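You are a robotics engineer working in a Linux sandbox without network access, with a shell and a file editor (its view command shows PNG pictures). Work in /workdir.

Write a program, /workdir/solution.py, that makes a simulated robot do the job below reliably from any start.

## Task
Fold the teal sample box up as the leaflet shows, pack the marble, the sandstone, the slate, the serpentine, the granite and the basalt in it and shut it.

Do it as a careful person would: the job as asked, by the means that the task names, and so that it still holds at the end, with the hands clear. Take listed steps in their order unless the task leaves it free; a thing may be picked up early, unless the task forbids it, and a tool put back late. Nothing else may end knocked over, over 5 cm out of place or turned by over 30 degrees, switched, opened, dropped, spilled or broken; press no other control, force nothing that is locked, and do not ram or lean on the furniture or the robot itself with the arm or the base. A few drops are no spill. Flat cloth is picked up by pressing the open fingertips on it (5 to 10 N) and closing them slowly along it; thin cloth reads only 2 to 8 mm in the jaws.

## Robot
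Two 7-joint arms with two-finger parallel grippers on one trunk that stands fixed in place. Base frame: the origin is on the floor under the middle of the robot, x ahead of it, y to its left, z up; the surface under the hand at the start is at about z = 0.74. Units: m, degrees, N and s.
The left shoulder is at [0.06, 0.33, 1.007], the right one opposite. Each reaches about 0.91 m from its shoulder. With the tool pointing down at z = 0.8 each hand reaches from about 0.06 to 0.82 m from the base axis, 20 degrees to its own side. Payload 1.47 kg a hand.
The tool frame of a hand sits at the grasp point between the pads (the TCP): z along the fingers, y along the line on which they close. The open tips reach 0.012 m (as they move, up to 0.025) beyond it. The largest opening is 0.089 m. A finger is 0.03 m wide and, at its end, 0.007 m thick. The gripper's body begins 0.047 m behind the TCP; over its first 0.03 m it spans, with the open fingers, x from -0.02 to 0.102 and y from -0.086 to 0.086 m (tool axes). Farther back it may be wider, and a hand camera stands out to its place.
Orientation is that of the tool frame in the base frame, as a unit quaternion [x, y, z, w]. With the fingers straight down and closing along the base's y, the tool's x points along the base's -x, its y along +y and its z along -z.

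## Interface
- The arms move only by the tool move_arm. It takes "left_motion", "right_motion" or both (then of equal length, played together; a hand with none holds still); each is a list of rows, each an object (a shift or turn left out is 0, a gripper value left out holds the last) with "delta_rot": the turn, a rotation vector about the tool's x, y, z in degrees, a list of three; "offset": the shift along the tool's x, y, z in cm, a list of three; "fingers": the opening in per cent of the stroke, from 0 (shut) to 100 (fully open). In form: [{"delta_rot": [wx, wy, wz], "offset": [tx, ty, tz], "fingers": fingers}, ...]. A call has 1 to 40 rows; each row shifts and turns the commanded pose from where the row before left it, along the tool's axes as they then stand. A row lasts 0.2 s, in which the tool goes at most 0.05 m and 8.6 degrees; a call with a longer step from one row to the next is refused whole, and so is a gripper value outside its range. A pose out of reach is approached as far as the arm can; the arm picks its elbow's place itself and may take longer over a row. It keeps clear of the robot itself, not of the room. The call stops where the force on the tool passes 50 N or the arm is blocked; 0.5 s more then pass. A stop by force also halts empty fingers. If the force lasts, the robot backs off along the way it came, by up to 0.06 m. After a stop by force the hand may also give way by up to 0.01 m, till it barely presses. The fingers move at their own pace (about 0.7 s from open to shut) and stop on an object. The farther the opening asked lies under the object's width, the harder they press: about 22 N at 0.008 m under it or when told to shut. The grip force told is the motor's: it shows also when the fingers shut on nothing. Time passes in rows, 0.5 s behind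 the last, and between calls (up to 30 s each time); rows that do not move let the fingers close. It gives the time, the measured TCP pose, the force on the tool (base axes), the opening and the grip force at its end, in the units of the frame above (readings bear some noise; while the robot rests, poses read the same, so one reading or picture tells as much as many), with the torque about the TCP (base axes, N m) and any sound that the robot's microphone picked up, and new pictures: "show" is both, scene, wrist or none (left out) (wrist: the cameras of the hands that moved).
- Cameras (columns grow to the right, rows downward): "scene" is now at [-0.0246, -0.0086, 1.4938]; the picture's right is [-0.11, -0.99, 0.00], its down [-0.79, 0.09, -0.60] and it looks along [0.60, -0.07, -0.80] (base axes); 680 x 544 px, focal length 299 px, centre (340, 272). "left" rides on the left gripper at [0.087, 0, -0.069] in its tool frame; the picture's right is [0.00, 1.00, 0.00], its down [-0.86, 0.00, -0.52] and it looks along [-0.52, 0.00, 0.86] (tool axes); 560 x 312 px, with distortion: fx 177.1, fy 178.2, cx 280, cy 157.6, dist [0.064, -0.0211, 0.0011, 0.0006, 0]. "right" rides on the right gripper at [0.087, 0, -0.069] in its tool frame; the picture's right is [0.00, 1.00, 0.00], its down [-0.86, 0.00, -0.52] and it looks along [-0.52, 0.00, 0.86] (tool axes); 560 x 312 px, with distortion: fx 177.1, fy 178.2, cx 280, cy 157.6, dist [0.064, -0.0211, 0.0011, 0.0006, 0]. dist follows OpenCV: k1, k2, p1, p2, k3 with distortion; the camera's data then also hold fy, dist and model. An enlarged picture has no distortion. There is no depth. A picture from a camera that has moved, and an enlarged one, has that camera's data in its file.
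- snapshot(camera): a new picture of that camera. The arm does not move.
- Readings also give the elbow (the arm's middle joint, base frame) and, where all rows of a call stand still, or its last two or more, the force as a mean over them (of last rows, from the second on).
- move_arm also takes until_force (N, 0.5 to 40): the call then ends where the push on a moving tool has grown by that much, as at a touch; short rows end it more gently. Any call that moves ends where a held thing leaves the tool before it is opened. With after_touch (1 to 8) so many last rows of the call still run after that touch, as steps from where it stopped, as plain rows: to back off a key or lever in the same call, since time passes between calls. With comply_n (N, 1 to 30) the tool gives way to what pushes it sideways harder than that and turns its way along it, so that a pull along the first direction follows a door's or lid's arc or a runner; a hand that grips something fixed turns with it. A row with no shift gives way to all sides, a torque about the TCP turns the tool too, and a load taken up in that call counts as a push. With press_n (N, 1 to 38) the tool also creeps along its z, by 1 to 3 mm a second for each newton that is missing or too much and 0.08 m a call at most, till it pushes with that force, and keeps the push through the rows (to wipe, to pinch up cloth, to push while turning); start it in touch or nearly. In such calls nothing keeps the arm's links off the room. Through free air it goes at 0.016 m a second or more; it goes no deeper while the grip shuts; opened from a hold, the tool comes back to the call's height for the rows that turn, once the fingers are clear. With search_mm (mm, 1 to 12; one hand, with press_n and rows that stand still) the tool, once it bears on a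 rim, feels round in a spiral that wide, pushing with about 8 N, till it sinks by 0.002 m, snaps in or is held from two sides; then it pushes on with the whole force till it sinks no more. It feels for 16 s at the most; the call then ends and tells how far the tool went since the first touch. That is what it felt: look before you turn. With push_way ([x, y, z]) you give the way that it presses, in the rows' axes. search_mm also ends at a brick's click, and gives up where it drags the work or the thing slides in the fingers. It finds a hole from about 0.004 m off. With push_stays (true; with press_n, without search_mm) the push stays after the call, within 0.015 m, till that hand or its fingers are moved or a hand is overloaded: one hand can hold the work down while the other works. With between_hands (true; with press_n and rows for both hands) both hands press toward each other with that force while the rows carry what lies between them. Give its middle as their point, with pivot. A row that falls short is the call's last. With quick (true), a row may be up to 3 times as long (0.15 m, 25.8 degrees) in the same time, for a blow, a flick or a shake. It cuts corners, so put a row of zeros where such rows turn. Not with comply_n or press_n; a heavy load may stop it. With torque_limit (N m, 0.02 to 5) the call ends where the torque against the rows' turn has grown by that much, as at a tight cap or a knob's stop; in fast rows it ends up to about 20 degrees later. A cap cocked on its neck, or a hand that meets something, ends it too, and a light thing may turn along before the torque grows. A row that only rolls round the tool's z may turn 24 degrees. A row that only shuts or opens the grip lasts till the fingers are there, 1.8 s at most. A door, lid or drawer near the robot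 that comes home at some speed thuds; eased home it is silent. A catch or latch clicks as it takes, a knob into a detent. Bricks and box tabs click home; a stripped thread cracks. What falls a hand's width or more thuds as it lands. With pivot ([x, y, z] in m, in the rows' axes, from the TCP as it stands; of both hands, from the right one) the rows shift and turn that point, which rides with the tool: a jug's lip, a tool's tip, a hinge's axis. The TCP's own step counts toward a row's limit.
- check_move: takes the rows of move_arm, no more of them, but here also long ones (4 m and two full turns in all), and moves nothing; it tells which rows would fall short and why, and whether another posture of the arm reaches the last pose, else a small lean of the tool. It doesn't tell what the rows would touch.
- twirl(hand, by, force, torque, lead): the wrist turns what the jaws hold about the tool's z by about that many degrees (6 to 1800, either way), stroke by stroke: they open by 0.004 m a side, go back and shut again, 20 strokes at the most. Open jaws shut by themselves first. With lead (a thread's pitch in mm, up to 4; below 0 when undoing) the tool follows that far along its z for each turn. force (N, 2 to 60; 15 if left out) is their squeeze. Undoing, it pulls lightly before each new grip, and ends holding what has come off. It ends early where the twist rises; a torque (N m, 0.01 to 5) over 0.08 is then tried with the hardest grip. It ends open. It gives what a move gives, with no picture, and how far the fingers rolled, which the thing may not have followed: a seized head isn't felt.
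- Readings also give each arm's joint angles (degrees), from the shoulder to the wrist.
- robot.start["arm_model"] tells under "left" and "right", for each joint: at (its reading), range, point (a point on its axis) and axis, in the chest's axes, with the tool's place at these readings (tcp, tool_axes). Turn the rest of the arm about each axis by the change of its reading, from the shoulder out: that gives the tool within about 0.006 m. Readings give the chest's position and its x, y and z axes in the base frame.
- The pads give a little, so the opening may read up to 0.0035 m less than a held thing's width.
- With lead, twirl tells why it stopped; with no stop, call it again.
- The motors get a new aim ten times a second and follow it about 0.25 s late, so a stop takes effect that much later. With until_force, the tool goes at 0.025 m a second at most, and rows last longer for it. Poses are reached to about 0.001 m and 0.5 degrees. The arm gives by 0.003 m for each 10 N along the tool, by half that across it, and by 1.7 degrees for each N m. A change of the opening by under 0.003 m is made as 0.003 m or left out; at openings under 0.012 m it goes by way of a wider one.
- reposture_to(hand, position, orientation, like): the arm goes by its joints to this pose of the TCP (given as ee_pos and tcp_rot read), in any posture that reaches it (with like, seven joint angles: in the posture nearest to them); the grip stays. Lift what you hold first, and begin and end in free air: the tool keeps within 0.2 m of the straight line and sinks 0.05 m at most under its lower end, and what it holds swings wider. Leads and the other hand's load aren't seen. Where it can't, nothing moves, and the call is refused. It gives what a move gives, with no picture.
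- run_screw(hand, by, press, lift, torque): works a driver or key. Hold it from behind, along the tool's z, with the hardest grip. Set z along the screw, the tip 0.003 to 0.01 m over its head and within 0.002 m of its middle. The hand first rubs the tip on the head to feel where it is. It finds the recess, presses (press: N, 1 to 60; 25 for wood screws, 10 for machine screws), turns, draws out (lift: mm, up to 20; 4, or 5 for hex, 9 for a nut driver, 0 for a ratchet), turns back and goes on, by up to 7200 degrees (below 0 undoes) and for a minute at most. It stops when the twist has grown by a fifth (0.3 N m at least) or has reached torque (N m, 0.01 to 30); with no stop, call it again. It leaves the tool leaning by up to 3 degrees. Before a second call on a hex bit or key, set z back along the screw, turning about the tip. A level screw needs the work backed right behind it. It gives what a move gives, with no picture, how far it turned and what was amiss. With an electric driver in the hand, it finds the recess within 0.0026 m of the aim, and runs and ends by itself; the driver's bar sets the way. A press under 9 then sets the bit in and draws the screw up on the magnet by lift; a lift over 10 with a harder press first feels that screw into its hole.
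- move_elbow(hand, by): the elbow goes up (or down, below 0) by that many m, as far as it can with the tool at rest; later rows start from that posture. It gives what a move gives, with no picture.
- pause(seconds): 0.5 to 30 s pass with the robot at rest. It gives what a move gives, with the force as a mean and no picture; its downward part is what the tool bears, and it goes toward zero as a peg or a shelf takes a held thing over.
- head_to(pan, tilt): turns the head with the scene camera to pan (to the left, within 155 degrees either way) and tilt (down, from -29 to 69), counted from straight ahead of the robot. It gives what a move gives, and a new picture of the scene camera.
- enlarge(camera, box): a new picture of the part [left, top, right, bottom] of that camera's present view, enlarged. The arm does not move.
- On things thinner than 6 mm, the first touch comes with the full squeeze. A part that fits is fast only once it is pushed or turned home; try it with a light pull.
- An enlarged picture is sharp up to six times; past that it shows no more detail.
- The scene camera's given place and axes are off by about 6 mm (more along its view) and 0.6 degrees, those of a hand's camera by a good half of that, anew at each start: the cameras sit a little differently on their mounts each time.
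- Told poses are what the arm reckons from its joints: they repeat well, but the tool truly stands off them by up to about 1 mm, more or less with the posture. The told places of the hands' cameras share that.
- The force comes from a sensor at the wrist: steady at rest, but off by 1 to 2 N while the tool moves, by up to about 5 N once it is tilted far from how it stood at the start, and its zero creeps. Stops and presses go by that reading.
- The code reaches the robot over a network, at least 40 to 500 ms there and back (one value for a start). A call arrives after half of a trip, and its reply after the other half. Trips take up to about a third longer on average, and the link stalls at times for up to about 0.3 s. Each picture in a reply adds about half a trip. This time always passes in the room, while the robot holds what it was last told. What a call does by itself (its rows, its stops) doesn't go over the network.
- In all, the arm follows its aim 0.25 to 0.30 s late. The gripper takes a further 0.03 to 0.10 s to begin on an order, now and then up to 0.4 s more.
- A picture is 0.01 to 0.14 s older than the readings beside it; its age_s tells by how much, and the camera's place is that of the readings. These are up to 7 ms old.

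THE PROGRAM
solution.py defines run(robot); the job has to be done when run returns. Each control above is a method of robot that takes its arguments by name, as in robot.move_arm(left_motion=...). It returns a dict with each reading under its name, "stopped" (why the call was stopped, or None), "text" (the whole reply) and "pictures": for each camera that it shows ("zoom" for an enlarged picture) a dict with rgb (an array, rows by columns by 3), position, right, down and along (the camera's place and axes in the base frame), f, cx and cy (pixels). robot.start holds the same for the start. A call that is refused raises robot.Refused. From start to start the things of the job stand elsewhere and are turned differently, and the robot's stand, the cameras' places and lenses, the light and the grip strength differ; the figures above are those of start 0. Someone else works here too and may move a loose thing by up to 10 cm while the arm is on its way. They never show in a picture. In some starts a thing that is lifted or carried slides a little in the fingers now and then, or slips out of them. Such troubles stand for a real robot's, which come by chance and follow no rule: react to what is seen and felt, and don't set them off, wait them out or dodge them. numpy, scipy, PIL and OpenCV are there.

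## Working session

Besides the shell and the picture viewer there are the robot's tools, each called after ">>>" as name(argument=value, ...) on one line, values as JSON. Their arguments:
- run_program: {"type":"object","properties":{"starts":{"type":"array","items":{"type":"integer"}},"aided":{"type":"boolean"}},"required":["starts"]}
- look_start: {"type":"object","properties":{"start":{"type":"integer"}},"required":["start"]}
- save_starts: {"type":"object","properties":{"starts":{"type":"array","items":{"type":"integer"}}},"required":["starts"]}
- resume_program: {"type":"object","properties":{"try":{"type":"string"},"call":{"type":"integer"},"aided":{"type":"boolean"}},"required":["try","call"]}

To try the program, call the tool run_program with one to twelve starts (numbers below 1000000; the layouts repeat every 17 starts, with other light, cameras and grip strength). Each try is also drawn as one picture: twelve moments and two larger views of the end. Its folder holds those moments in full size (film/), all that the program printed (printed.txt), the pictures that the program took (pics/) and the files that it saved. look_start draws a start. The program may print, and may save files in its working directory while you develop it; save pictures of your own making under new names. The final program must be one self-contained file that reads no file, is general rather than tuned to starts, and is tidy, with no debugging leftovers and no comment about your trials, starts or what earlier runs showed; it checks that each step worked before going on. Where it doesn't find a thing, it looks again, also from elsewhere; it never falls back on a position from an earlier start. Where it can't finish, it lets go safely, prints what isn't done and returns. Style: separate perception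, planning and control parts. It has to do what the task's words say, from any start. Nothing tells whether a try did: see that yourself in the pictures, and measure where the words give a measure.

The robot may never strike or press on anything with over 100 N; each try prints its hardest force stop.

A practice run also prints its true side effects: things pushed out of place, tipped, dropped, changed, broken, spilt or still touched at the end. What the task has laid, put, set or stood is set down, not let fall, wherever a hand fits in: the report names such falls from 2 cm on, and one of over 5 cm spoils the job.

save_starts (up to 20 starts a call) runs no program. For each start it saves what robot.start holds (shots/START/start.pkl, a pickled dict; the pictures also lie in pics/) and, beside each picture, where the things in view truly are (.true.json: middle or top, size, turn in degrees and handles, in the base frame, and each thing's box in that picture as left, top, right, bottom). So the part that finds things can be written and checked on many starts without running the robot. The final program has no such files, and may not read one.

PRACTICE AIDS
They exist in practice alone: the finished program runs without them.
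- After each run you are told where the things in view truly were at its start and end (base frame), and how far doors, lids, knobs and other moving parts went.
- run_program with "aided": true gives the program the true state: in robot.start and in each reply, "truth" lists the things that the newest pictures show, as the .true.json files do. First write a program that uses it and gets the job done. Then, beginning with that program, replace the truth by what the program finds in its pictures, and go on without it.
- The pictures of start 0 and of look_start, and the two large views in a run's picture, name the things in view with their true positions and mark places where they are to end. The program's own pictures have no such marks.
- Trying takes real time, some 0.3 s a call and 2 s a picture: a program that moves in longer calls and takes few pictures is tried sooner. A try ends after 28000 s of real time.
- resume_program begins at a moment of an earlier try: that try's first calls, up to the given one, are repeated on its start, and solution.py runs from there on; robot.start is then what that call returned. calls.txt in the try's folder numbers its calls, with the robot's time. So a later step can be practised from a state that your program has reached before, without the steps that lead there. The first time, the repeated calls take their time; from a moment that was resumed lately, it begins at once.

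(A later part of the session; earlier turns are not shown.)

```bash
cd /workdir && cat src/d_plan.py
```

```text
# ======================================================================================================================
# Planning
# ======================================================================================================================

Pose = namedtuple("Pose", "place axes opening")
Transfer = namedtuple("Transfer", "hand width opening goal slide")

FULL_GAP, FINGER_HALF, FINGER_BACK = 88.8, 15.5, 13.5
SHOULDER, WRIST_BACK, WRIST_OFFSET, ARM_SPAN = np.array([60.0, 330.0, 1007.0]), 247.0, 76.0, 641.0

# The outer four places are filled with the fingers at the stone's ends, then the middle two with them at its sides.
# The last stone is lowered farther back and slid forward, as there is no room for a finger in front of its place.
OUTER_SLOTS = ((26, 61), (26, -61), (-23, -61), (-23, 61))
MIDDLE_SLOTS = ((-19, 0), (29, 0))
LAST_SLIDE = 9

# Where a side is held to tip the box over either end: u, w and the hand's lean.
PITCH_GRIP = {FRONT: (0, 18, -20), BACK: (30, 36, 55)}


def tip_depth(gap):
    """How far the fingertips reach beyond the TCP at this opening."""
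    return np.sqrt(55 ** 2 - (gap / 2 - 9) ** 2) - 29.3


def tool_axes(fingers, camera):
    """The tool's axes, from the way that the fingers point and the side that the camera is on."""
    z = unit(fingers)
    x = unit(camera - (z @ camera) * z)
    return np.column_stack([x, np.cross(z, x), z])


def outward(s, tilt=0):
    """Closing along u, with the camera, and by the tilt the wrist, toward side s."""
    return tool_axes((0, -s * sin(tilt), -cos(tilt)), (0, s, 0))


def leaning(lean):
    """Closing along v, with the camera toward the lid and the wrist leaning toward the front."""
    return tool_axes((sin(lean), 0, -cos(lean)), (1, 0, 0))


def tip_pose(frame, point, axes, gap=0, opening=None, x=0):
    """The pose that has the middle between the fingertips, or their edge at x, at a point of the frame."""
    axes = frame.axes @ axes
    return Pose(frame.point(*point) - axes @ (x, 0, tip_depth(gap)), axes, gap if opening is None else opening)


def raised(pose, height):
    return pose._replace(place=pose.place + height * UP)


def lifted(pose, level):
    """The pose raised till the fingertips are not under that level."""
    return raised(pose, max(0, level - pose.place[2] - tip_depth(0) * pose.axes[2, 2]))


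def park_pose(s):
    return Pose(np.array([360.0, s * 470.0, 1000.0]), leaning(0), 0)


def between(first, second, share):
    twist = Rotation.from_matrix(first.axes.T @ second.axes).as_rotvec()
    return Pose(first.place + share * (second.place - first.place),
                first.axes @ Rotation.from_rotvec(share * twist).as_matrix(), second.opening)


def by_stroke(strokes):
    """From each hand's strokes, the hands' paths for each stroke."""
    return [dict(zip(strokes, paths)) for paths in zip(*strokes.values())]


def strain(s, pose):
    """How near the pose lies to the arm's limits, which are at 1."""
    camera, fingers = pose.axes[:, 0], pose.axes[:, 2]
    arm = pose.place - WRIST_BACK * fingers - SHOULDER * (1, s, 1)
    across = arm - (arm @ fingers) * fingers
    span = np.hypot(np.linalg.norm(across) - WRIST_OFFSET, arm @ fingers)
    roll = np.degrees(np.arccos(np.clip(min(unit(across) @ camera, 0.9 * camera[0]), -1, 1)))
    return max(1 - (ARM_SPAN - span) / 90, (roll - 100) / 70, (300 - span) / 100, 0)


def clearance(poses, gap, points, held=None):
    """The least distance from the points to the hand, and to the stone that it holds, at these poses."""
    half, tip = gap / 2, tip_depth(gap)
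    body = max(52, half + 42)
    blocks = [(-FINGER_HALF, half, tip - 40, FINGER_HALF, half + 7, tip), (-8, half, tip - 40, 8, half + FINGER_BACK, tip - 8),
              (-FINGER_HALF, 0, tip - 52, FINGER_HALF, half + 20, tip - 40), (-FINGER_HALF, 0, -47, FINGER_HALF, body, tip - 52),
              (-20, 0, -150, 30, body, -47), (30, 0, -101, 106, 25, -66), (-57, 0, -123, -20, 35, -83), (-50, 0, -260, 50, 50, -123)]
    if held:
        blocks.append((-held / 2, 0, tip - 14, held / 2, half, tip + 6))
    low, high = np.split(np.array(blocks)[:, None], 2, axis=2)
    least = 100.0
    for pose in poses:
        local = (points - pose.place) @ pose.axes
        local[:, 1] = np.abs(local[:, 1])
        local = local[np.all((local > (-160, -1, -360)) & (local < (210, 190, 130)), axis=1)]
        outside = np.maximum(low - local, local - high)
        distances = np.linalg.norm(np.maximum(outside, 0), axis=2) + np.minimum(outside.max(2), 0)
        least = distances.min(initial=least)
    return least


def awkwardness(s, poses, gap, points, room=10):
    """The strain of the poses, and more for each mm by which the hand has less than that room."""
    return max(strain(s, pose) for pose in poses) + 0.25 * max(0, room - clearance(poses, gap, points))


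def card_points(box):
    """Points all over the panels other than the floor."""
    grid = np.mgrid[-176:284:7, -161:162:7].reshape(2, -1).T
    flat = np.vstack([grid, MODEL.points])
    owner = np.r_[MODEL.panel_at(grid), MODEL.owner]
    flat, owner = flat[owner > 0], owner[owner > 0]
    axes, shifts = (part[owner] for part in box.placements())
    return np.einsum("nij,nj->ni", axes, np.column_stack([flat, np.full(len(flat), CARD / 2)])) + shifts


def stone_points(stones):
    grid = np.mgrid[-0.5:0.5:9j, -0.5:0.5:7j, 0.4:1:2j].reshape(3, -1).T
    return np.vstack([np.zeros((0, 3))] + [stone.origin + (grid * stone.size) @ stone.axes.T for stone in stones])


def floor_corners(box):
    return box.corners(["floor"])


def slide_path(box, place, grip):
    """Takes a hand that holds the box along with it to another place."""
    path = []
    for share in np.linspace(0, 1, 9):
        swing = turn(UP, share * (place.yaw - box.yaw))
        middle = box.origin + share * (place.origin - box.origin)
        path.append(Pose(middle + swing @ (grip.place - box.origin), swing @ grip.axes, grip.opening))
    return path


def calibration_poses(box, s):
    """Three poses out of which a hand's camera sees the whole flat blank, each from another side."""
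    middle = Frame(box.point(50, 0, 0), 0)
    return [Pose(middle.point(*place), axes, FULL_GAP) for place, axes in (
        ((-30, s * 70, 240), outward(s)), ((-20, s * 120, 220), tool_axes((0, -s * sin(25), -cos(25)), (1, 0, 0))),
        ((-90, 0, 240), tool_axes((sin(15), 0, -cos(15)), (0, -s, 0))))]


# ---- Sides and ears --------------------------------------------------------------------------------------------------

def floor_hold(box, s, u, w):
    return tip_pose(box, (u, s * 45, w), outward(s, 12))


def side_finger(box, s, u, v, w):
    """The shut fingers with their narrow face toward the side, their inner edge at v."""
    return tip_pose(box, (u, s * v, w), outward(s), x=-FINGER_HALF)


def side_place(box, s, points):
    """Where along the side the finger has the most room beside the card's edge."""
    return max(range(-50, 51, 10),
               key=lambda u: min(clearance([side_finger(box, s, u, SIDE_EDGE + 5, 0)], 0, points), 10) - abs(u) / 50)


def edge_arc(box, s, u, edge, table):
    """The way of the side's edge as it starts to rise."""
    heights = [0.7, 1.4, 2.1, 2.8, 3.6, 4.6, 6, *np.arange(8, 29, 2.6)]
    return [side_finger(box, s, u, edge - 50 + np.sqrt(50 ** 2 - w * w), table + w) for w in heights]


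def side_strokes(box, s, u, edge, table, top):
    """From under the lifted edge to upright, on to the top angle, and back."""
    hinge = SIDE_HINGE + edge - SIDE_EDGE

    def against(angle, radius):
        return side_finger(box, s, u, hinge + radius * cos(angle) + 1.5 * sin(angle),
                           table + 1.5 + radius * sin(angle) - 1.5 * cos(angle))

    up = [side_finger(box, s, u, hinge + 55, table + 1.5)] + [
        side_finger(box, s, u, hinge + 51 * cos(angle) + 1.5 * sin(angle), table + 1.5 + 48 * (sin(angle) - sin(14)))
        for angle in range(14, 91, 4)]
    over = [against(angle, 40) for angle in np.linspace(100, top, 12)]
    back = [against(angle, 41) for angle in np.linspace(top - 10, 90, 7)] + [side_finger(box, s, u, 140, 42)]
    return up, over, back


def side_grip(box, s, u, w, lean):
    """Over the side wall, astride it, and closing on it."""
    def at(v, rise, gap):
        return tip_pose(box, (u, s * v, w + rise), leaning(lean), gap)

    return at(116, 70 - w, 44), at(116, 0, 44), [at(113.5, 0, 24), at(SIDE_HINGE, 0, 12)] + [at(SIDE_HINGE, 0, 0)] * 2


def ear_strokes(box, s, end, pinch):
    """Down beside the ear, round with it till it lies along the side, pinching the two together, and away."""
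    def at(inward, along, gap, w=8):
        return tip_pose(box, (EAR_HINGE[end] - end * along, s * (SIDE_HINGE - inward + gap / 2), w), leaning(0), gap)

    def pushing(angle):
        share = np.clip((angle - 20) / 40, 0, 1)
        inward = 45 * sin(angle) - 1.5 * cos(angle) - np.interp(share, (0, 1), (FINGER_BACK, 7))
        along = -45 * cos(angle) - 1.5 * sin(angle) - np.interp(share, (0, 1), (8, FINGER_HALF))
        return at(inward, along, max(0, inward + 16))

    down = [at(-42, -45, 0, 70), at(-42, -45, 0, 24)]
    sweep = [at(-32, -45, 0, 22), at(-28, -45, 0)] + [pushing(angle) for angle in range(0, 91, 10)]
    sweep += [at(42, -6, 56), at(39, 5, 52), at(35, 14, 42), at(28, 21, 32)]
    squeeze = [at(21, 26, 22.5)] + [at(pinch - 1.5, 30, pinch)] * 2
    away = [at(28, 21, 36), at(39, 5, 54), at(42, -15, 56), at(42, -25, 56), at(42, -25, 56, 85)]
    return down, sweep, squeeze, away


# ---- Front and back wall ---------------------------------------------------------------------------------------------

def pitch_path(box, s, end, top):
    """Tips the box, held by a side, up over one end's hinge, so that the table bends that crease."""
    hinge, grip = box.point(end * WALL_HINGE, 0, CARD / 2), side_grip(box, s, *PITCH_GRIP[end])[2][-1]
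    path = []
    for angle in np.linspace(0, top, int(top / 5) + 1):
        tilt = turn(box.axes[:, 1], end * angle)
        path.append(Pose(hinge + tilt @ (grip.place - hinge) + min(1, angle / 10) * UP, tilt @ grip.axes, grip.opening))
    return path


def path_strain(s, path):
    return max(strain(s, pose) for pose in path)


def place_within_reach(box, table):
    """The box drawn toward the robot, over the ground that its front flap has left, as far as its back needs."""
    def cost(place):
        ears = max(path_strain(s, ear_strokes(place, s, BACK, 18)[0]) for s in HAND)
        pitch = min(path_strain(s, pitch_path(place, s, BACK, 95)) for s in HAND)
        return max(ears, pitch, 0.6)

    places = [box.but(box.point(-pull, 0, 0)) for pull in range(15, 131, 5)]
    return min([box] + [place for place in places if table.margin(floor_corners(place)).min() > 12], key=cost)


def roll_strokes(box, s):
    """Down before the front flap, up with it till it stands, and over its top till the inner wall hangs inside."""
    outline = np.array([(7, 0), (-7, 0), (FINGER_BACK, 8), (-FINGER_BACK, 8)])

    def at(u, w):
        return tip_pose(box, (u, s * 30, w), outward(s, 15), x=FINGER_HALF)

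    def pushing(angle):
        top = min(90, angle - min(12, angle / 2))
        radius, normal = 30 + 6 * min(1, angle / 90), np.array([-cos(angle), sin(angle)])
        touch = np.array([-WALL_HINGE + 7.5 * sin(top) + radius * sin(angle), 52 + 7.5 * cos(top) + radius * cos(angle)])
        return at(*(touch + normal * (1.5 + np.max(outline @ -normal)) - (2 * np.clip((angle - 50) / 40, 0, 1), 0)))

    rest = min(box.folds["front wall"], 30)
    up = [at(-WALL_HINGE - FINGER_BACK - 107 * cos(angle) - 1.5 * sin(angle), max(107 * sin(angle) - 23, 5))
          for angle in np.linspace(rest, 88, 17)]
    down = [at(-192, 70), at(-192, max(107 * sin(rest) - 23, 5))]
    return down, up, [pushing(angle) for angle in range(5, 161, 5)], [at(-30, 14), at(-24, 7)]


def pinch_strokes(box, s):
    """Astride the doubled front wall, squeezing its foot with a little rocking, off it again and onto its top."""
    def at(u, w, gap, opening=None, lean=0):
        return tip_pose(box, (u, s * 78, w), tool_axes((sin(lean), 0, -cos(lean)), (0, s, 0)), gap, opening)

    down = [at(-51, 80, 52), at(-51, 15, 52), at(-50, 6, 52)]
    squeeze = [at(-52, 6, 36)] * 3 + [at(-55, 6, 24, 22)] * 4 + [at(-58, 6, 18, 0)] * 6 + [at(-59, 6, 16, 0)] * 6
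    rock = [at(-59, 7, 16, 0, 5)] * 6 + [at(-59, 7.5, 16, 0, 8)] * 4 + [at(-59, 6, 16, 0)] * 6
    off = [at(-62.5, 7, 12)] * 3 + [at(-62.5, 7, 20)] * 3
    onto = [at(-62.5, 65, 20)] + [at(-60, 65, 0)] * 3 + [at(-60, 57, 0)]
    return down, squeeze, rock, off, onto


# ---- Stones ----------------------------------------------------------------------------------------------------------

def stone_pose(stone, width, w, opening):
    """The fingertips w above the stone's foot, closing across the size that is this wide."""
    camera = (0, 1, 0) if width == stone.size[0] else (1, 0, 0)
    return tip_pose(stone, (0, 0, w), tool_axes(-UP, camera), width, opening)


def half_turned(stone):
    return stone.but(stone.origin, stone.yaw + 180)


def best_grip(stone, width, s, points):
    """The easiest grip of a hand across a width: its awkwardness, whether it is turned round, and the opening."""
    return min((awkwardness(s, [stone_pose(turned, width, w, 0) for w in (6, 30, 60)], width + spare, points, 4)
                + (16 - spare) / 40, flip, width + spare)
               for flip, turned in enumerate((stone, half_turned(stone))) for spare in (16, 9))


def slot_stone(box, slot):
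    return Stone(box.point(*slot, CARD), box.yaw + 90)


def carry_path(s, start, end, box, width, points):
    """The lowest way on which the held stone and the hand keep clear, round the lid if need be."""
    first, last = box.local(start.place), box.local(end.place)
    wide = np.sign(first[1]) * max(250, abs(first[1]))
    headings = [np.degrees(np.arctan2(pose.axes[1, 0], pose.axes[0, 0])) for pose in (start, end)]
    options = []
    for rise, via in itertools.product((30, 64, 90, 130, 170), ([], [(last[0], wide)], [(first[0], wide), (last[0], wide)])):
        corners = np.array([first[:2], *via, last[:2]])
        run = np.r_[0, np.cumsum(np.linalg.norm(np.diff(corners, axis=0), axis=1))]
        count = int(max(run[-1] / 30, abs(headings[1] - headings[0]) / 8)) + 2
        path = [Pose(box.point(*(np.interp(share * run[-1], run, axis) for axis in corners.T), first[2] + rise),
                     turn(UP, min(1, share / 0.8) * (headings[1] - headings[0])) @ start.axes, start.opening)
                for share in np.linspace(0, 1, count)]
        lack = max(0, 8 - clearance(path, width, points, held=STONE_SIZE[:2].sum() - width))
        options.append((lack + 50 * max(0, max(strain(s, pose) for pose in path) - 1), len(options), path))
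        if options[-1][0] == 0:
            break
    return min(options)[2]


def free_spot(stone, s, box, table, others):
    """The nearest place on the table where the stone is in nothing's way, or None."""
    shifts = np.mgrid[-300:301:20, -300:301:20, 0:1].reshape(3, -1).T
    places = stone.origin + shifts[np.argsort(np.linalg.norm(shifts, axis=1))]
    free = (table.margin(places) > 70) & (s * box.local(places)[:, 1] > 275)
    for other in others:
        free &= np.linalg.norm(places - other.origin, axis=1) > 105
    for place in places[free]:
        if strain(s, Pose(place + 30 * UP, leaning(0), 0)) < 0.3:
            return Stone([*place[:2], table.height], stone.yaw, stone.size)
    return None


# ---- Lid -------------------------------------------------------------------------------------------------------------

def on_lid(wall, lid, along, off=0):
    """(u, w) of a point of the lid, along it from its hinge and off it to the inside; both slopes from the table."""
    return np.array([WALL_HINGE + WALL * cos(wall) + along * cos(lid) - off * sin(lid),
                     CARD / 2 + WALL * sin(wall) + along * sin(lid) + off * cos(lid)])


def slope(box):
    """The mean slope of the open back wall and lid."""
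    return box.folds["back wall"] + 0.7 * box.folds["lid"]


def wing_strokes(box, s, top):
    """Down behind the wing, up with it till the lid stands, gripping it, folding it in, and letting go."""
    axes = tool_axes((0, -s * sin(20), -cos(20)), (0, -s, 0))
    hinge = on_lid(88, 90, 80)

    def behind(angle, gap, back=0, rise=0):
        u, w = on_lid(angle, angle, 107)
        return tip_pose(box, (u + 1.5 + back - gap / 2, s * 137, w - np.interp(angle, (40, 88), (20, 27)) + rise), axes, gap)

    def holding(angle, gap=3, opening=0, rise=0):
        swing = turn(UP, s * angle)
        return tip_pose(box, (hinge[0], s * WING_HINGE, hinge[1] + rise) + swing @ (0, s * 30, 0), swing @ axes, gap, opening)

    down = [behind(slope(box), 64, 14, 50), behind(slope(box), 64, 14)]
    up = [behind(angle, np.interp(angle, (40, 88), (64, 24))) for angle in np.linspace(slope(box), 88, 10)]
    grip = [holding(0, 10, 10)] + [holding(0)] * 3
    fold = [holding(angle) for angle in np.linspace(0, top, 16)]
    away = [holding(angle) for angle in np.linspace(top, 62, 7)] + [holding(62, 3, 22)] * 3 + [holding(62, 22, 22, 85)]
    return down, up, grip, fold, away


def tuck_strokes(box, s, top):
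    """Down behind the tuck flap, up with it, gripping it, folding it in, and letting go."""
    def axes(lean):
        return tool_axes((sin(lean), 0, -cos(lean)), (0, -s, 0))

    def behind(angle, gap, back=0, rise=0):
        u, w = on_lid(angle, angle, 164)
        lean = np.interp(angle, (45, 65), (10, 0))
        tip = (u + 1.5 + back, s * 20, w - np.interp(angle, (45, 65), (15, 20)) + rise)
        return tip_pose(box, tip - gap / 2 * np.array([cos(lean), 0, sin(lean)]), axes(lean), gap)

    def holding(angle, lean, gap=3, opening=0, radius=16):
        u, w = on_lid(angle, angle, LID - 2)
        return tip_pose(box, (u - radius * sin(lean), s * 20, w + radius * cos(lean)), axes(lean), gap, opening)

    down = [behind(slope(box), 80, 20, 45), behind(slope(box), 80, 20)]
    up = [behind(angle, np.interp(angle, (45, 65), (80, 30))) for angle in np.linspace(slope(box), 65, 5)]
    grip = [holding(65, 0, 16, 16, 20), holding(65, 0, 6, 6)] + [holding(65, 0)] * 3
    fold = [holding(65 - 15 * share, (top - 40) * share) for share in np.linspace(0, 1, 14)]
    away = [holding(50, lean) for lean in np.linspace(top - 40, 28, 7)] + [holding(50, 28, 3, 26)] * 3
    return down, up, grip, fold, away + [holding(50, 28, 26, 26, 100)]


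def lid_corner(box, s, point, lean, wing, back=0, arm=28):
    """Open fingers astride the lid's side edge: one behind the lid, the other holding the wing folded so far."""
    tilt = turn((0, -1, 0), lean)
    on_top = np.array([WING_HINGE - arm, -1.5 - back])
    on_wing = np.array([WING_HINGE + arm * cos(wing) + 1.5 * sin(wing), arm * sin(wing) - 1.5 * cos(wing)])
    across = unit(on_wing - on_top)
    out = np.array([across[1], -across[0]])

    def in_box(flat):
        return tilt @ (-flat[1], s * flat[0], 0)

    middle = (point[0], 0, point[1]) + in_box((on_top + on_wing) / 2 + FINGER_HALF * out)
    return tip_pose(box, middle, tool_axes(tilt @ -UP, in_box(out)), np.linalg.norm(on_wing - on_top))


def guide_strokes(box, s):
    """Down behind the lid's corner, up with it, forward till the wing is inside the side wall, and letting go."""
    def behind(angle, back=0, rise=0):
        point = on_lid(angle, angle, LID) + (0, rise - np.interp(angle, (45, 90), (18, 40)))
        return lid_corner(box, s, point, np.interp(angle, (45, 75), (12, 0)), 25, back, 32)

    def guiding(lid, wing, back=0):
        return lid_corner(box, s, on_lid(90, lid, np.interp(lid, (115, 150), (80, 76))), min(lid - 90, 28), wing, back)

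    down = [behind(slope(box), 18, 55), behind(slope(box), 18)]
    up = [behind(angle) for angle in np.linspace(slope(box), 90, 10)]
    forward = [guiding(90, wing) for wing in (40, 55, 70, 85, 96)]
    forward += [guiding(lid, np.interp(lid, (135, 145), (96, 94))) for lid in range(93, 157, 3)]
    return down, up, forward, [guiding(156, 60), guiding(146, 60, 2), guiding(136, 60, 6), guiding(122, 60, 30)]


def backstop(box, s):
    """Shut fingers down behind the back wall, and up to it."""
    axes = tool_axes((0, -s * sin(40), -cos(40)), (1, 0, 0))
    return [tip_pose(box, point, axes) for point in ((105, s * 20, 150), (105, s * 10, 25), (85, s * 10, 25))]


def tongs(box, s, front, back):
    """The open fingertips at two points (u, w) a little to side s of the middle."""
    way = unit(back - front)
    u, w = (front + back) / 2
    return tip_pose(box, (u, s * 10, w), tool_axes((way[1], 0, -way[0]), (0, s, 0)), np.linalg.norm(back - front))


def shut_strokes(box, s):
    """Astride the lid's front edge, folding the flap under and lowering it behind the front wall, and pressing home."""
    def astride(gape, flap, rise=0):
        on_flap = on_lid(90, 180 - gape, LID + 23 * cos(flap) + 1.5 * sin(flap), 23 * sin(flap) - 1.5 * cos(flap))
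        return tongs(box, s, on_flap + (0, rise), on_lid(90, 180 - gape, 90, -1.5) + (0, rise))

    def pressing(gape, gap, lean):
        on_top = on_lid(90, 180 - gape, 90, -1.5)
        return tongs(box, s, on_top - gap * np.array([cos(lean), sin(lean)]), on_top)

    gape, flap = 180 - box.folds["back wall"] - box.folds["lid"], box.folds["tuck flap"] - 3
    down = [astride(gape, flap, 60), astride(gape, flap, 8)]
    fold = [astride(gape + (26 - gape) * share ** 2, flap + (110 - flap) * share) for share in np.linspace(0.1, 1, 7)]
    fold += [astride(angle, 110) for angle in (23, 20, 17, 15)]
    return down, fold, [pressing(*state) for state in ((14, 48, 14), (12, 58, 8), (8, 62, 4), (3, 62, 0), (-0.7, 62, 0))]


def closing_place(box, table):
    """Where on the table both hands can best work the lid, clear of the leaflet."""
    leaflet = table.leaflet_points()

    def cost(place):
        there = Box([*place, box.origin[2]], 0, {"back wall": 38})
        reaches = [(s, wing_strokes(there, s, 90)[0] + guide_strokes(there, s)[0]) for s in HAND]
        reaches.append((RIGHT, tuck_strokes(there, RIGHT, 90)[0]))
        effort = max(awkwardness(s, poses, 80, leaflet, 25) for s, poses in reaches)
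        overhang = max(0, 24 - table.margin(floor_corners(there)).min())
        return max(effort, 0.6) + overhang / 20 + np.linalg.norm(np.subtract(place, (480, -30))) / 500

    return box.but([*min(itertools.product(range(460, 541, 10), range(-90, 31, 15)), key=cost), box.origin[2]], 0)
```

```bash
cd /workdir && cat src/e_control.py; cat dev/wrap.py; cat dev/sum.py dev/lg.sh dev/L.py dev/sub.py
```

```text
# ======================================================================================================================
# Control
# ======================================================================================================================


class Arms:
    """Moves the hands through poses, and remembers the way that they came so that they can back out along it."""

    POSTURE = [5, -25, -10, 130, -5, 70, -15]

    def __init__(self, robot):
        self.robot = robot
        self.reading = robot.start
        self.aim = {s: self.pose(s)._replace(opening=None) for s in HAND}
        self.parked = set()
        self.trail = []
        self.clicks = 0

    def pose(self, s):
        return Pose(np.array(self.reading[HAND[s] + "_ee_pos"]) * 1000,
                    Rotation.from_quat(self.reading[HAND[s] + "_tcp_rot"]).as_matrix(), self.gap(s))

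    def gap(self, s):
        return self.reading[HAND[s] + "_finger_gap"] * 1000

    def force(self, s):
        return np.array(self.reading[HAND[s] + "_contact_force"])

    def tip(self, s, frame, x=0):
        pose = self.pose(s)
        return frame.local(pose.place + pose.axes @ (x, 0, tip_depth(pose.opening)))

    def resync(self, s):
        self.aim[s] = self.pose(s)._replace(opening=self.aim[s].opening)

    def call(self, control, **arguments):
        try:
            self.reading = getattr(self.robot, control)(**arguments)
        except self.robot.Refused as refusal:
            raise Trouble(f"the robot refused: {refusal}") from None
        self.clicks += sum(line.count("click") for line in self.reading["text"].splitlines() if "heard" in line)

    def wait(self, seconds):
        self.call("pause", seconds=seconds)

    def legs(self, paths, step, twist):
        """Cuts the hands' paths into common legs of at most one row each."""
        legs, now = [], {s: self.aim[s] for s in paths}
        for goals in (dict(zip(paths, poses)) for poses in zip(*paths.values())):
            count = max(1, *(int(np.ceil(max(np.linalg.norm(goal.place - now[s].place) / step,
                                             angle_between(now[s].axes, goal.axes) / twist) - 1e-6))
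                             for s, goal in goals.items()))
            legs += [{s: between(now[s], goal, k / count) for s, goal in goals.items()} for k in range(1, count + 1)]
            now = goals
        return legs

    def rows(self, s, poses):
        rows = []
        for last, pose in zip([self.aim[s]] + poses, poses):
            rows.append({"offset": ((pose.place - last.place) @ last.axes / 10).tolist(),
                         "delta_rot": Rotation.from_matrix(last.axes.T @ pose.axes).as_rotvec(degrees=True).tolist()})
            if pose.opening != last.opening:
                rows[-1]["fingers"] = float(np.clip(pose.opening / FULL_GAP * 100, 0, 100))
        return rows

    def play(self, legs, **options):
        """Plays legs in one call. Tells how many of them ran, why it stopped, and by how many mm a pose fell short."""
        before = {s: self.aim[s]._replace(opening=self.rest_opening(s)) for s in legs[0]}
        motions = {HAND[s] + "_motion": self.rows(s, [leg[s] for leg in legs]) for s in before}
        self.call("move_arm", **motions, **options)
        stopped = self.reading["stopped"] or ""
        missed = re.findall(r"row (\d+):[^)]*short by ([\d.]+) m", self.reading["text"])
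        done = min([len(legs)] + [int(row) for row in re.findall(r"row (\d+)", stopped)[:1] + [row for row, _ in missed]])
        self.trail += ([before] + legs)[:done]
        self.aim.update(legs[done - 1])
        if stopped or missed or "press_n" in options:
            for s in before:
                self.resync(s)
        return done, stopped, max((1000 * float(lack) + 0.1 for _, lack in missed), default=0)

    def move_together(self, paths, step=45, twist=8, holding=False, slack=8, **options):
        """Plays the hands' paths, of equal length, together. Tells whether a touch that was asked for ended them."""
        self.parked -= set(paths)
        legs, hitches = self.legs(paths, step, twist), 0
        while legs:
            done, stopped, short = self.play(legs[:40], **options)
            if "as was asked" in stopped:
                return True
            if stopped and (holding or "held thing left" not in stopped):
                for s in paths:
                    self.aim[s] = self.aim[s]._replace(opening=None)
                raise Trouble(stopped)
            hitches += bool(stopped or short)
            if short > slack or hitches > 12:
                raise Trouble("a pose lies out of reach")
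            rest = legs[done - bool(stopped):]
            legs = self.legs({s: [leg[s] for leg in rest] for s in paths}, step, twist)
        return False

    def move(self, s, path, step=45, twist=8, **options):
        return self.move_together({s: path}, step, twist, **options)

    def press(self, s, newtons, way, path, **options):
        """Follows the path while pushing that way (base axes)."""
        self.move(s, path, press_n=newtons, push_way=(way @ self.pose(s).axes).tolist(), **options)

    def bear(self, s, newtons, way, rows=8):
        """Pushes that way on the spot, and keeps the push till the hand moves again."""
        self.press(s, newtons, way, [self.aim[s]] * rows, push_stays=True)

    def open(self, s, gap):
        self.move(s, [self.aim[s]._replace(opening=gap)] * 3)

    def rise(self, s, level):
        """Straight up till the fingertips are at that level; ends any push."""
        self.resync(s)
        self.move(s, [lifted(self.aim[s], level)])
        self.resync(s)

    def approach(self, poses, level):
        """Brings the hands over these poses, not lower than the level, and down to them."""
        self.move_together({s: [lifted(pose, level), pose] for s, pose in poses.items()})

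    def descend(self, paths):
        """Goes slowly where nothing should be in the way, and no farther if something is."""
        if self.move_together(paths, 5, until_force=10):
            raise Trouble("the fingers came down on something")

    def pinch(self, paths, widest):
        """Plays paths that end with the fingers shut on card."""
        self.move_together(paths, 4)
        if any(self.gap(s) > 5 for s in paths):
            self.wait(1.5)
        if not all(1.2 < self.gap(s) < widest for s in paths):
            raise Trouble("the card is not in the fingers")

    def back_out(self):
        """Goes back the way that the hands came, which also undoes their grips."""
        trail, self.trail = self.trail[::-1], []
        for _, legs in itertools.groupby(trail, key=sorted):
            legs = list(legs)
            with suppress(Trouble):
                self.move_together({s: [leg[s] for leg in legs] for s in legs[0]}, slack=np.inf)

    def park(self, level):
        """Lifts the hands to the level and takes them out of the scene camera's view of the work."""
        for s in set(HAND) - self.parked:
            with suppress(Trouble):
                self.move(s, [lifted(self.aim[s], level)._replace(opening=self.rest_opening(s))], slack=np.inf)
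        for s in set(HAND) - self.parked:
            with suppress(Trouble):
                self.move(s, [lifted(park_pose(s), level)], slack=np.inf)
            self.reposture(s)
        self.trail = []

    def rest_opening(self, s):
        return self.gap(s) if self.aim[s].opening is None else self.aim[s].opening

    def reposture(self, s):
        pose = park_pose(s)
        self.call("reposture_to", hand=HAND[s], position=(pose.place / 1000).tolist(),
                  orientation=Rotation.from_matrix(pose.axes).as_quat().tolist(), like=self.POSTURE)
        self.aim[s] = pose._replace(opening=self.aim[s].opening)
        self.parked.add(s)



# ---------------------------------------------------------------- dev wrapper
import pickle, base64, zlib, time, traceback
np.set_printoptions(precision=1, suppress=True, linewidth=220)
RESUME = None
STOP_AFTER = None
LOG = open("log.txt", "w", buffering=1)
def log(*a): print(*a, file=LOG)
class Spy:
    def __init__(s, r): s.r = r; s.n = 0; s.start = r.start; s.Refused = r.Refused; s.truth = {}; s.job = None
    def __getattr__(s, name):
        def f(**kw):
            out = getattr(s.r, name)(**kw); s.n += 1
            if out.get("truth"):
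                t = out["truth"]; t = t.get("things", t) if isinstance(t, dict) else t
                s.truth = {x["name"].replace("teal sample box ", "").replace("lid wing", "wing").replace("lid flap", "tuck flap"): x for x in t}
            if "left_ee_pos" in out and s.job.box is not None and name != "reposture_to":
                b = s.job.box; line = f"[{s.n}] {name[:4]} {traceback.extract_stack()[-1].name if 0 else [f.name for f in traceback.extract_stack() if f.name not in ('f','call','move','move_together','play','pinch','descend','press','<lambda>','ach')][-1]}"
                for h in ("left", "right"):
                    if h + "_motion" in kw:
                        R = Rotation.from_quat(out[h + "_tcp_rot"]).as_matrix(); g = out[h + "_finger_gap"] * 1000
                        line += f" | {h[0]}{len(kw[h+'_motion'])} {b.local(np.array(out[h+'_ee_pos'])*1000+R[:,2]*tip_depth(g))} F{np.array(out[h+'_contact_force'])@b.axes} g{g:.1f}"
                if out["stopped"]: line += " STOP " + out["stopped"][:110]
                for l in out["text"].splitlines():
                    if "out of reach" in l or "heard" in l: line += " ## " + l[:200]
                log(line)
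            return out
        return f
def compare(job, spy):
    b, T = job.box, spy.truth; o = f"[{spy.n}] LOOK ({b.origin[0]:.1f},{b.origin[1]:.1f},{b.origin[2]:.1f},{b.yaw:.1f}) sup{np.mean(support(b, job.eyes.last_look)):.2f}"
    t = T.get("teal sample box")
    if t: o += f" err{b.origin[:2]-np.array(t['centre'][:2])*1000} {wrap(b.yaw-t['yaw']-90,180):.1f} tilt{t['tilt']}"
    for k, v in b.folds.items():
        tr = T.get(k, {}).get("now")
        if abs(v) > 2 or abs(tr or 0) > 2:
            o += f" {''.join(w[0] for w in k.split()) if ' ' in k else k}={v:.0f}" + (f"/{tr:.0f}" if tr is not None and abs(tr - v) > 1.5 else "")
    return o
class Stop(Exception): pass
def run(robot):
    spy = Spy(robot); job = spy.job = Job(spy); look, achieve, check, find = job.look, job.achieve, job.eyes.check_stone, job.eyes.find_stones
    skipping = [RESUME is not None]; t0 = time.time()
    def look2(guesses, moved):
        try: look(guesses, moved)
        finally: pickle.dump((job.eyes.mounts, [(g.origin, g.yaw, g.folds) for g in guesses], moved, spy.truth), open(f"look{spy.n}.pkl", "wb"))
        log(compare(job, spy))
    def err(name, st):
        t = spy.truth.get(name); return f"{name[:4]}" + (f"{st.origin[:2]-np.array(t['centre'][:2])*1000}{wrap(st.yaw-t['yaw'],180):.0f}" if t else f"{st.origin[:2]}")
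    def check2(s, guess, *a):
        st = check(s, guess, *a); name = job.goal.split()[2]
        log(f"[{spy.n}] CHECK", st and err(name, st), st and job.box.local(st.origin)); return st
    def find2(*a):
        f = find(*a); log(f"[{spy.n}] STONES", " ".join(err(n, s) for n, s in f.items())); return f
    def ach(goal, *a, **k):
        if skipping[0] and goal != RESUME[0]: return
        skipping[0] = False
        log(f"[{spy.n}] == {goal} ({time.time()-t0:.0f}s)")
        e = job.eyes
        pickle.dump((spy.n, goal, dict(box=(job.box.origin, job.box.yaw, job.box.folds), table=job.table.__dict__ | {"cells": None}, loose={n: (s.origin, s.yaw, s.size) for n, s in job.loose.items()},
                    packed=job.packed, locked=job.locked, mounts=e.mounts, white=e.white)), open(f"state{spy.n}.pkl", "wb"))
        achieve(goal, *a, **k)
        if goal == STOP_AFTER: raise Stop
    job.look, job.achieve, job.eyes.check_stone, job.eyes.find_stones = look2, ach, check2, find2
    if RESUME:
        def survey():
            st = pickle.loads(zlib.decompress(base64.b64decode(RESUME[1])))
            job.box = Box(*st["box"]); job.table = TableMap.__new__(TableMap); job.table.__dict__.update(st["table"])
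            job.table.cells = np.indices(TableMap.SHAPE).transpose(1, 2, 0) * TableMap.CELL + TableMap.CORNER
            job.loose = {n: Stone(*s) for n, s in st["loose"].items()}; job.packed, job.locked = st["packed"], st["locked"]
            job.eyes.mounts, job.eyes.white = st["mounts"], st["white"]; job.eyes.snapshot("scene")
            for s in HAND: job.arms.reposture(s)
            job.look([job.box], {})
        job.survey = survey
    try: job.do(); print("DONE", compare(job, spy))
    except Trouble as trouble: job.give_up(trouble)
    except Stop: print("stopped", compare(job, spy))
"""sum.py runprefix : one digest per run"""
import sys,glob,re
for d in sorted(glob.glob(f'/workdir/runs/{sys.argv[1]}*')):
    L=open(d+'/log.txt').read().splitlines(); goal=None; out=[]; n=0; sup=[]; big=[]
    def flush():
        if goal and n>1 or (goal and n and ('aside' in goal or 'reach' in goal)): out.append(f'{goal}x{n}')
    for l in L:
        if ' == ' in l: flush(); goal=l.split(']')[0][1:]+':'+re.sub(r' \(.*|the |folding |setting ','',l.split(' == ')[1]); n=0
        elif ' LOOK ' in l: n+=1; sup.append(float(re.search(r'sup([\d.]+)',l).group(1)))
        elif 'STOP' in l and 'as was asked' not in l and 'held thing' not in l or '##' in l and 'click' not in l: out.append(l.split(' | ')[0]+' '+re.split('STOP|##',l)[1][:90])
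        m=re.search(r'F\[([^\]]*)\]',l)
        for f in re.findall(r'F\[([^\]]*)\]',l):
            f=sum(float(x)**2 for x in f.replace('-',' -').split())**.5
            if f>27: big.append(l.split(' | ')[0].replace(' move','')+f':{f:.0f}')
    flush()
    b=[re.search(r'bw=(\d+)',l).group(1) for l in L if ' LOOK ' in l and 'bw=' in l]
    print(d.split('/')[-1],'minsup',min(sup),'bw',b[:1],'|','; '.join(out),'| F',big)
#!/bin/bash
# lg.sh run [from [to]] : digest, or the full log between two call numbers
f=/workdir/runs/$1/log.txt
if [ -z "$2" ]; then grep "LOOK\|==\|STONES\|CHECK\|##\|STOP" $f | grep -v "as was asked\|setting the .* aside\|held thing left" | sed -e 's/ tilt0//' -e 's/ | .* ##/ ##/' | cut -c1-190
else awk -v a=$2 -v b=${3:-9999} '{n=substr($1,2)+0; if(n>=a&&n<=b)print}' $f | grep -v " park \|paus" | sed 's/ move / /' | cut -c1-200; fi
import pickle,time,sys,json,glob,os
for f in ('a_geometry','b_see','c_see2','d_plan'): exec(open(f'/workdir/src/{f}.py').read())
np.set_printoptions(precision=2,suppress=True,linewidth=200)
def loadpic(f,mount=np.zeros(6),cam='scene'):
    P=json.load(open(f.replace('.png','.json'))); P['rgb']=cv2.imread(f)[...,::-1].copy(); return View(P,cam,mount)
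def draw(box,view,k=2):
    im=cv2.resize(view.rgb.astype(np.uint8)[...,::-1],None,fx=k,fy=k,interpolation=cv2.INTER_CUBIC).copy()
    _,_,px,n=MODEL.outline(box,view); s=support(box,view)
    for p,q in zip(px,s): cv2.circle(im,tuple(np.round(((p+.5)*k-.5)*16).astype(int)),18,(0,255,255) if q>.4 else (0,0,255),-1,cv2.LINE_AA,4)
    return im
def picmap(run):
    calls=[l.split() for l in open(f'/workdir/runs/{run}/calls.txt')]
    z=[int(c[0]) for c in calls if len(c)>3 and c[3]=='enlarge']; P=sorted(glob.glob(f'/workdir/runs/{run}/pics/*_zoom.png'),key=lambda f:int(os.path.basename(f).split('_')[0]))
    return dict(zip(z[::-1],P[::-1]))
def short(b,T):
    o=f"({b.origin[0]:.1f},{b.origin[1]:.1f},{b.yaw:.1f})"
    for k,v in b.folds.items():
        tr=T.get(k,{}).get('now')
        if abs(v)>2 or abs(tr or 0)>2: o+=f" {''.join(w[0] for w in k.split()) if ' ' in k else k}={v:.0f}"+(f"/{tr:.0f}" if tr is not None and abs(tr-v)>1.5 else "")
    return o
def getlook(run,n):
    m,G,moved,T=pickle.load(open(f'/workdir/runs/{run}/look{n}.pkl','rb'))
    return loadpic(picmap(run)[int(n)],m['scene']),[Box(*g) for g in G],moved,T
A,B,C,D,E_,F=['/workdir/src/'+n for n in ('a_geometry.py','b_see.py','c_see2.py','d_plan.py','e_control.py','f_job.py')]
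def sub(p,a,b,n=1):
    s=open(p).read(); assert s.count(a)>=1,(p,a); assert n==0 or s.count(a)==1,('many',a); open(p,'w').write(s.replace(a,b))
def cut(p,start,end,new):
    s=open(p).read(); assert s.count(start)==1,start; a=s.index(start); b=s.index(end,a+1) if end else len(s); open(p,'w').write(s[:a]+new+s[b:])
```

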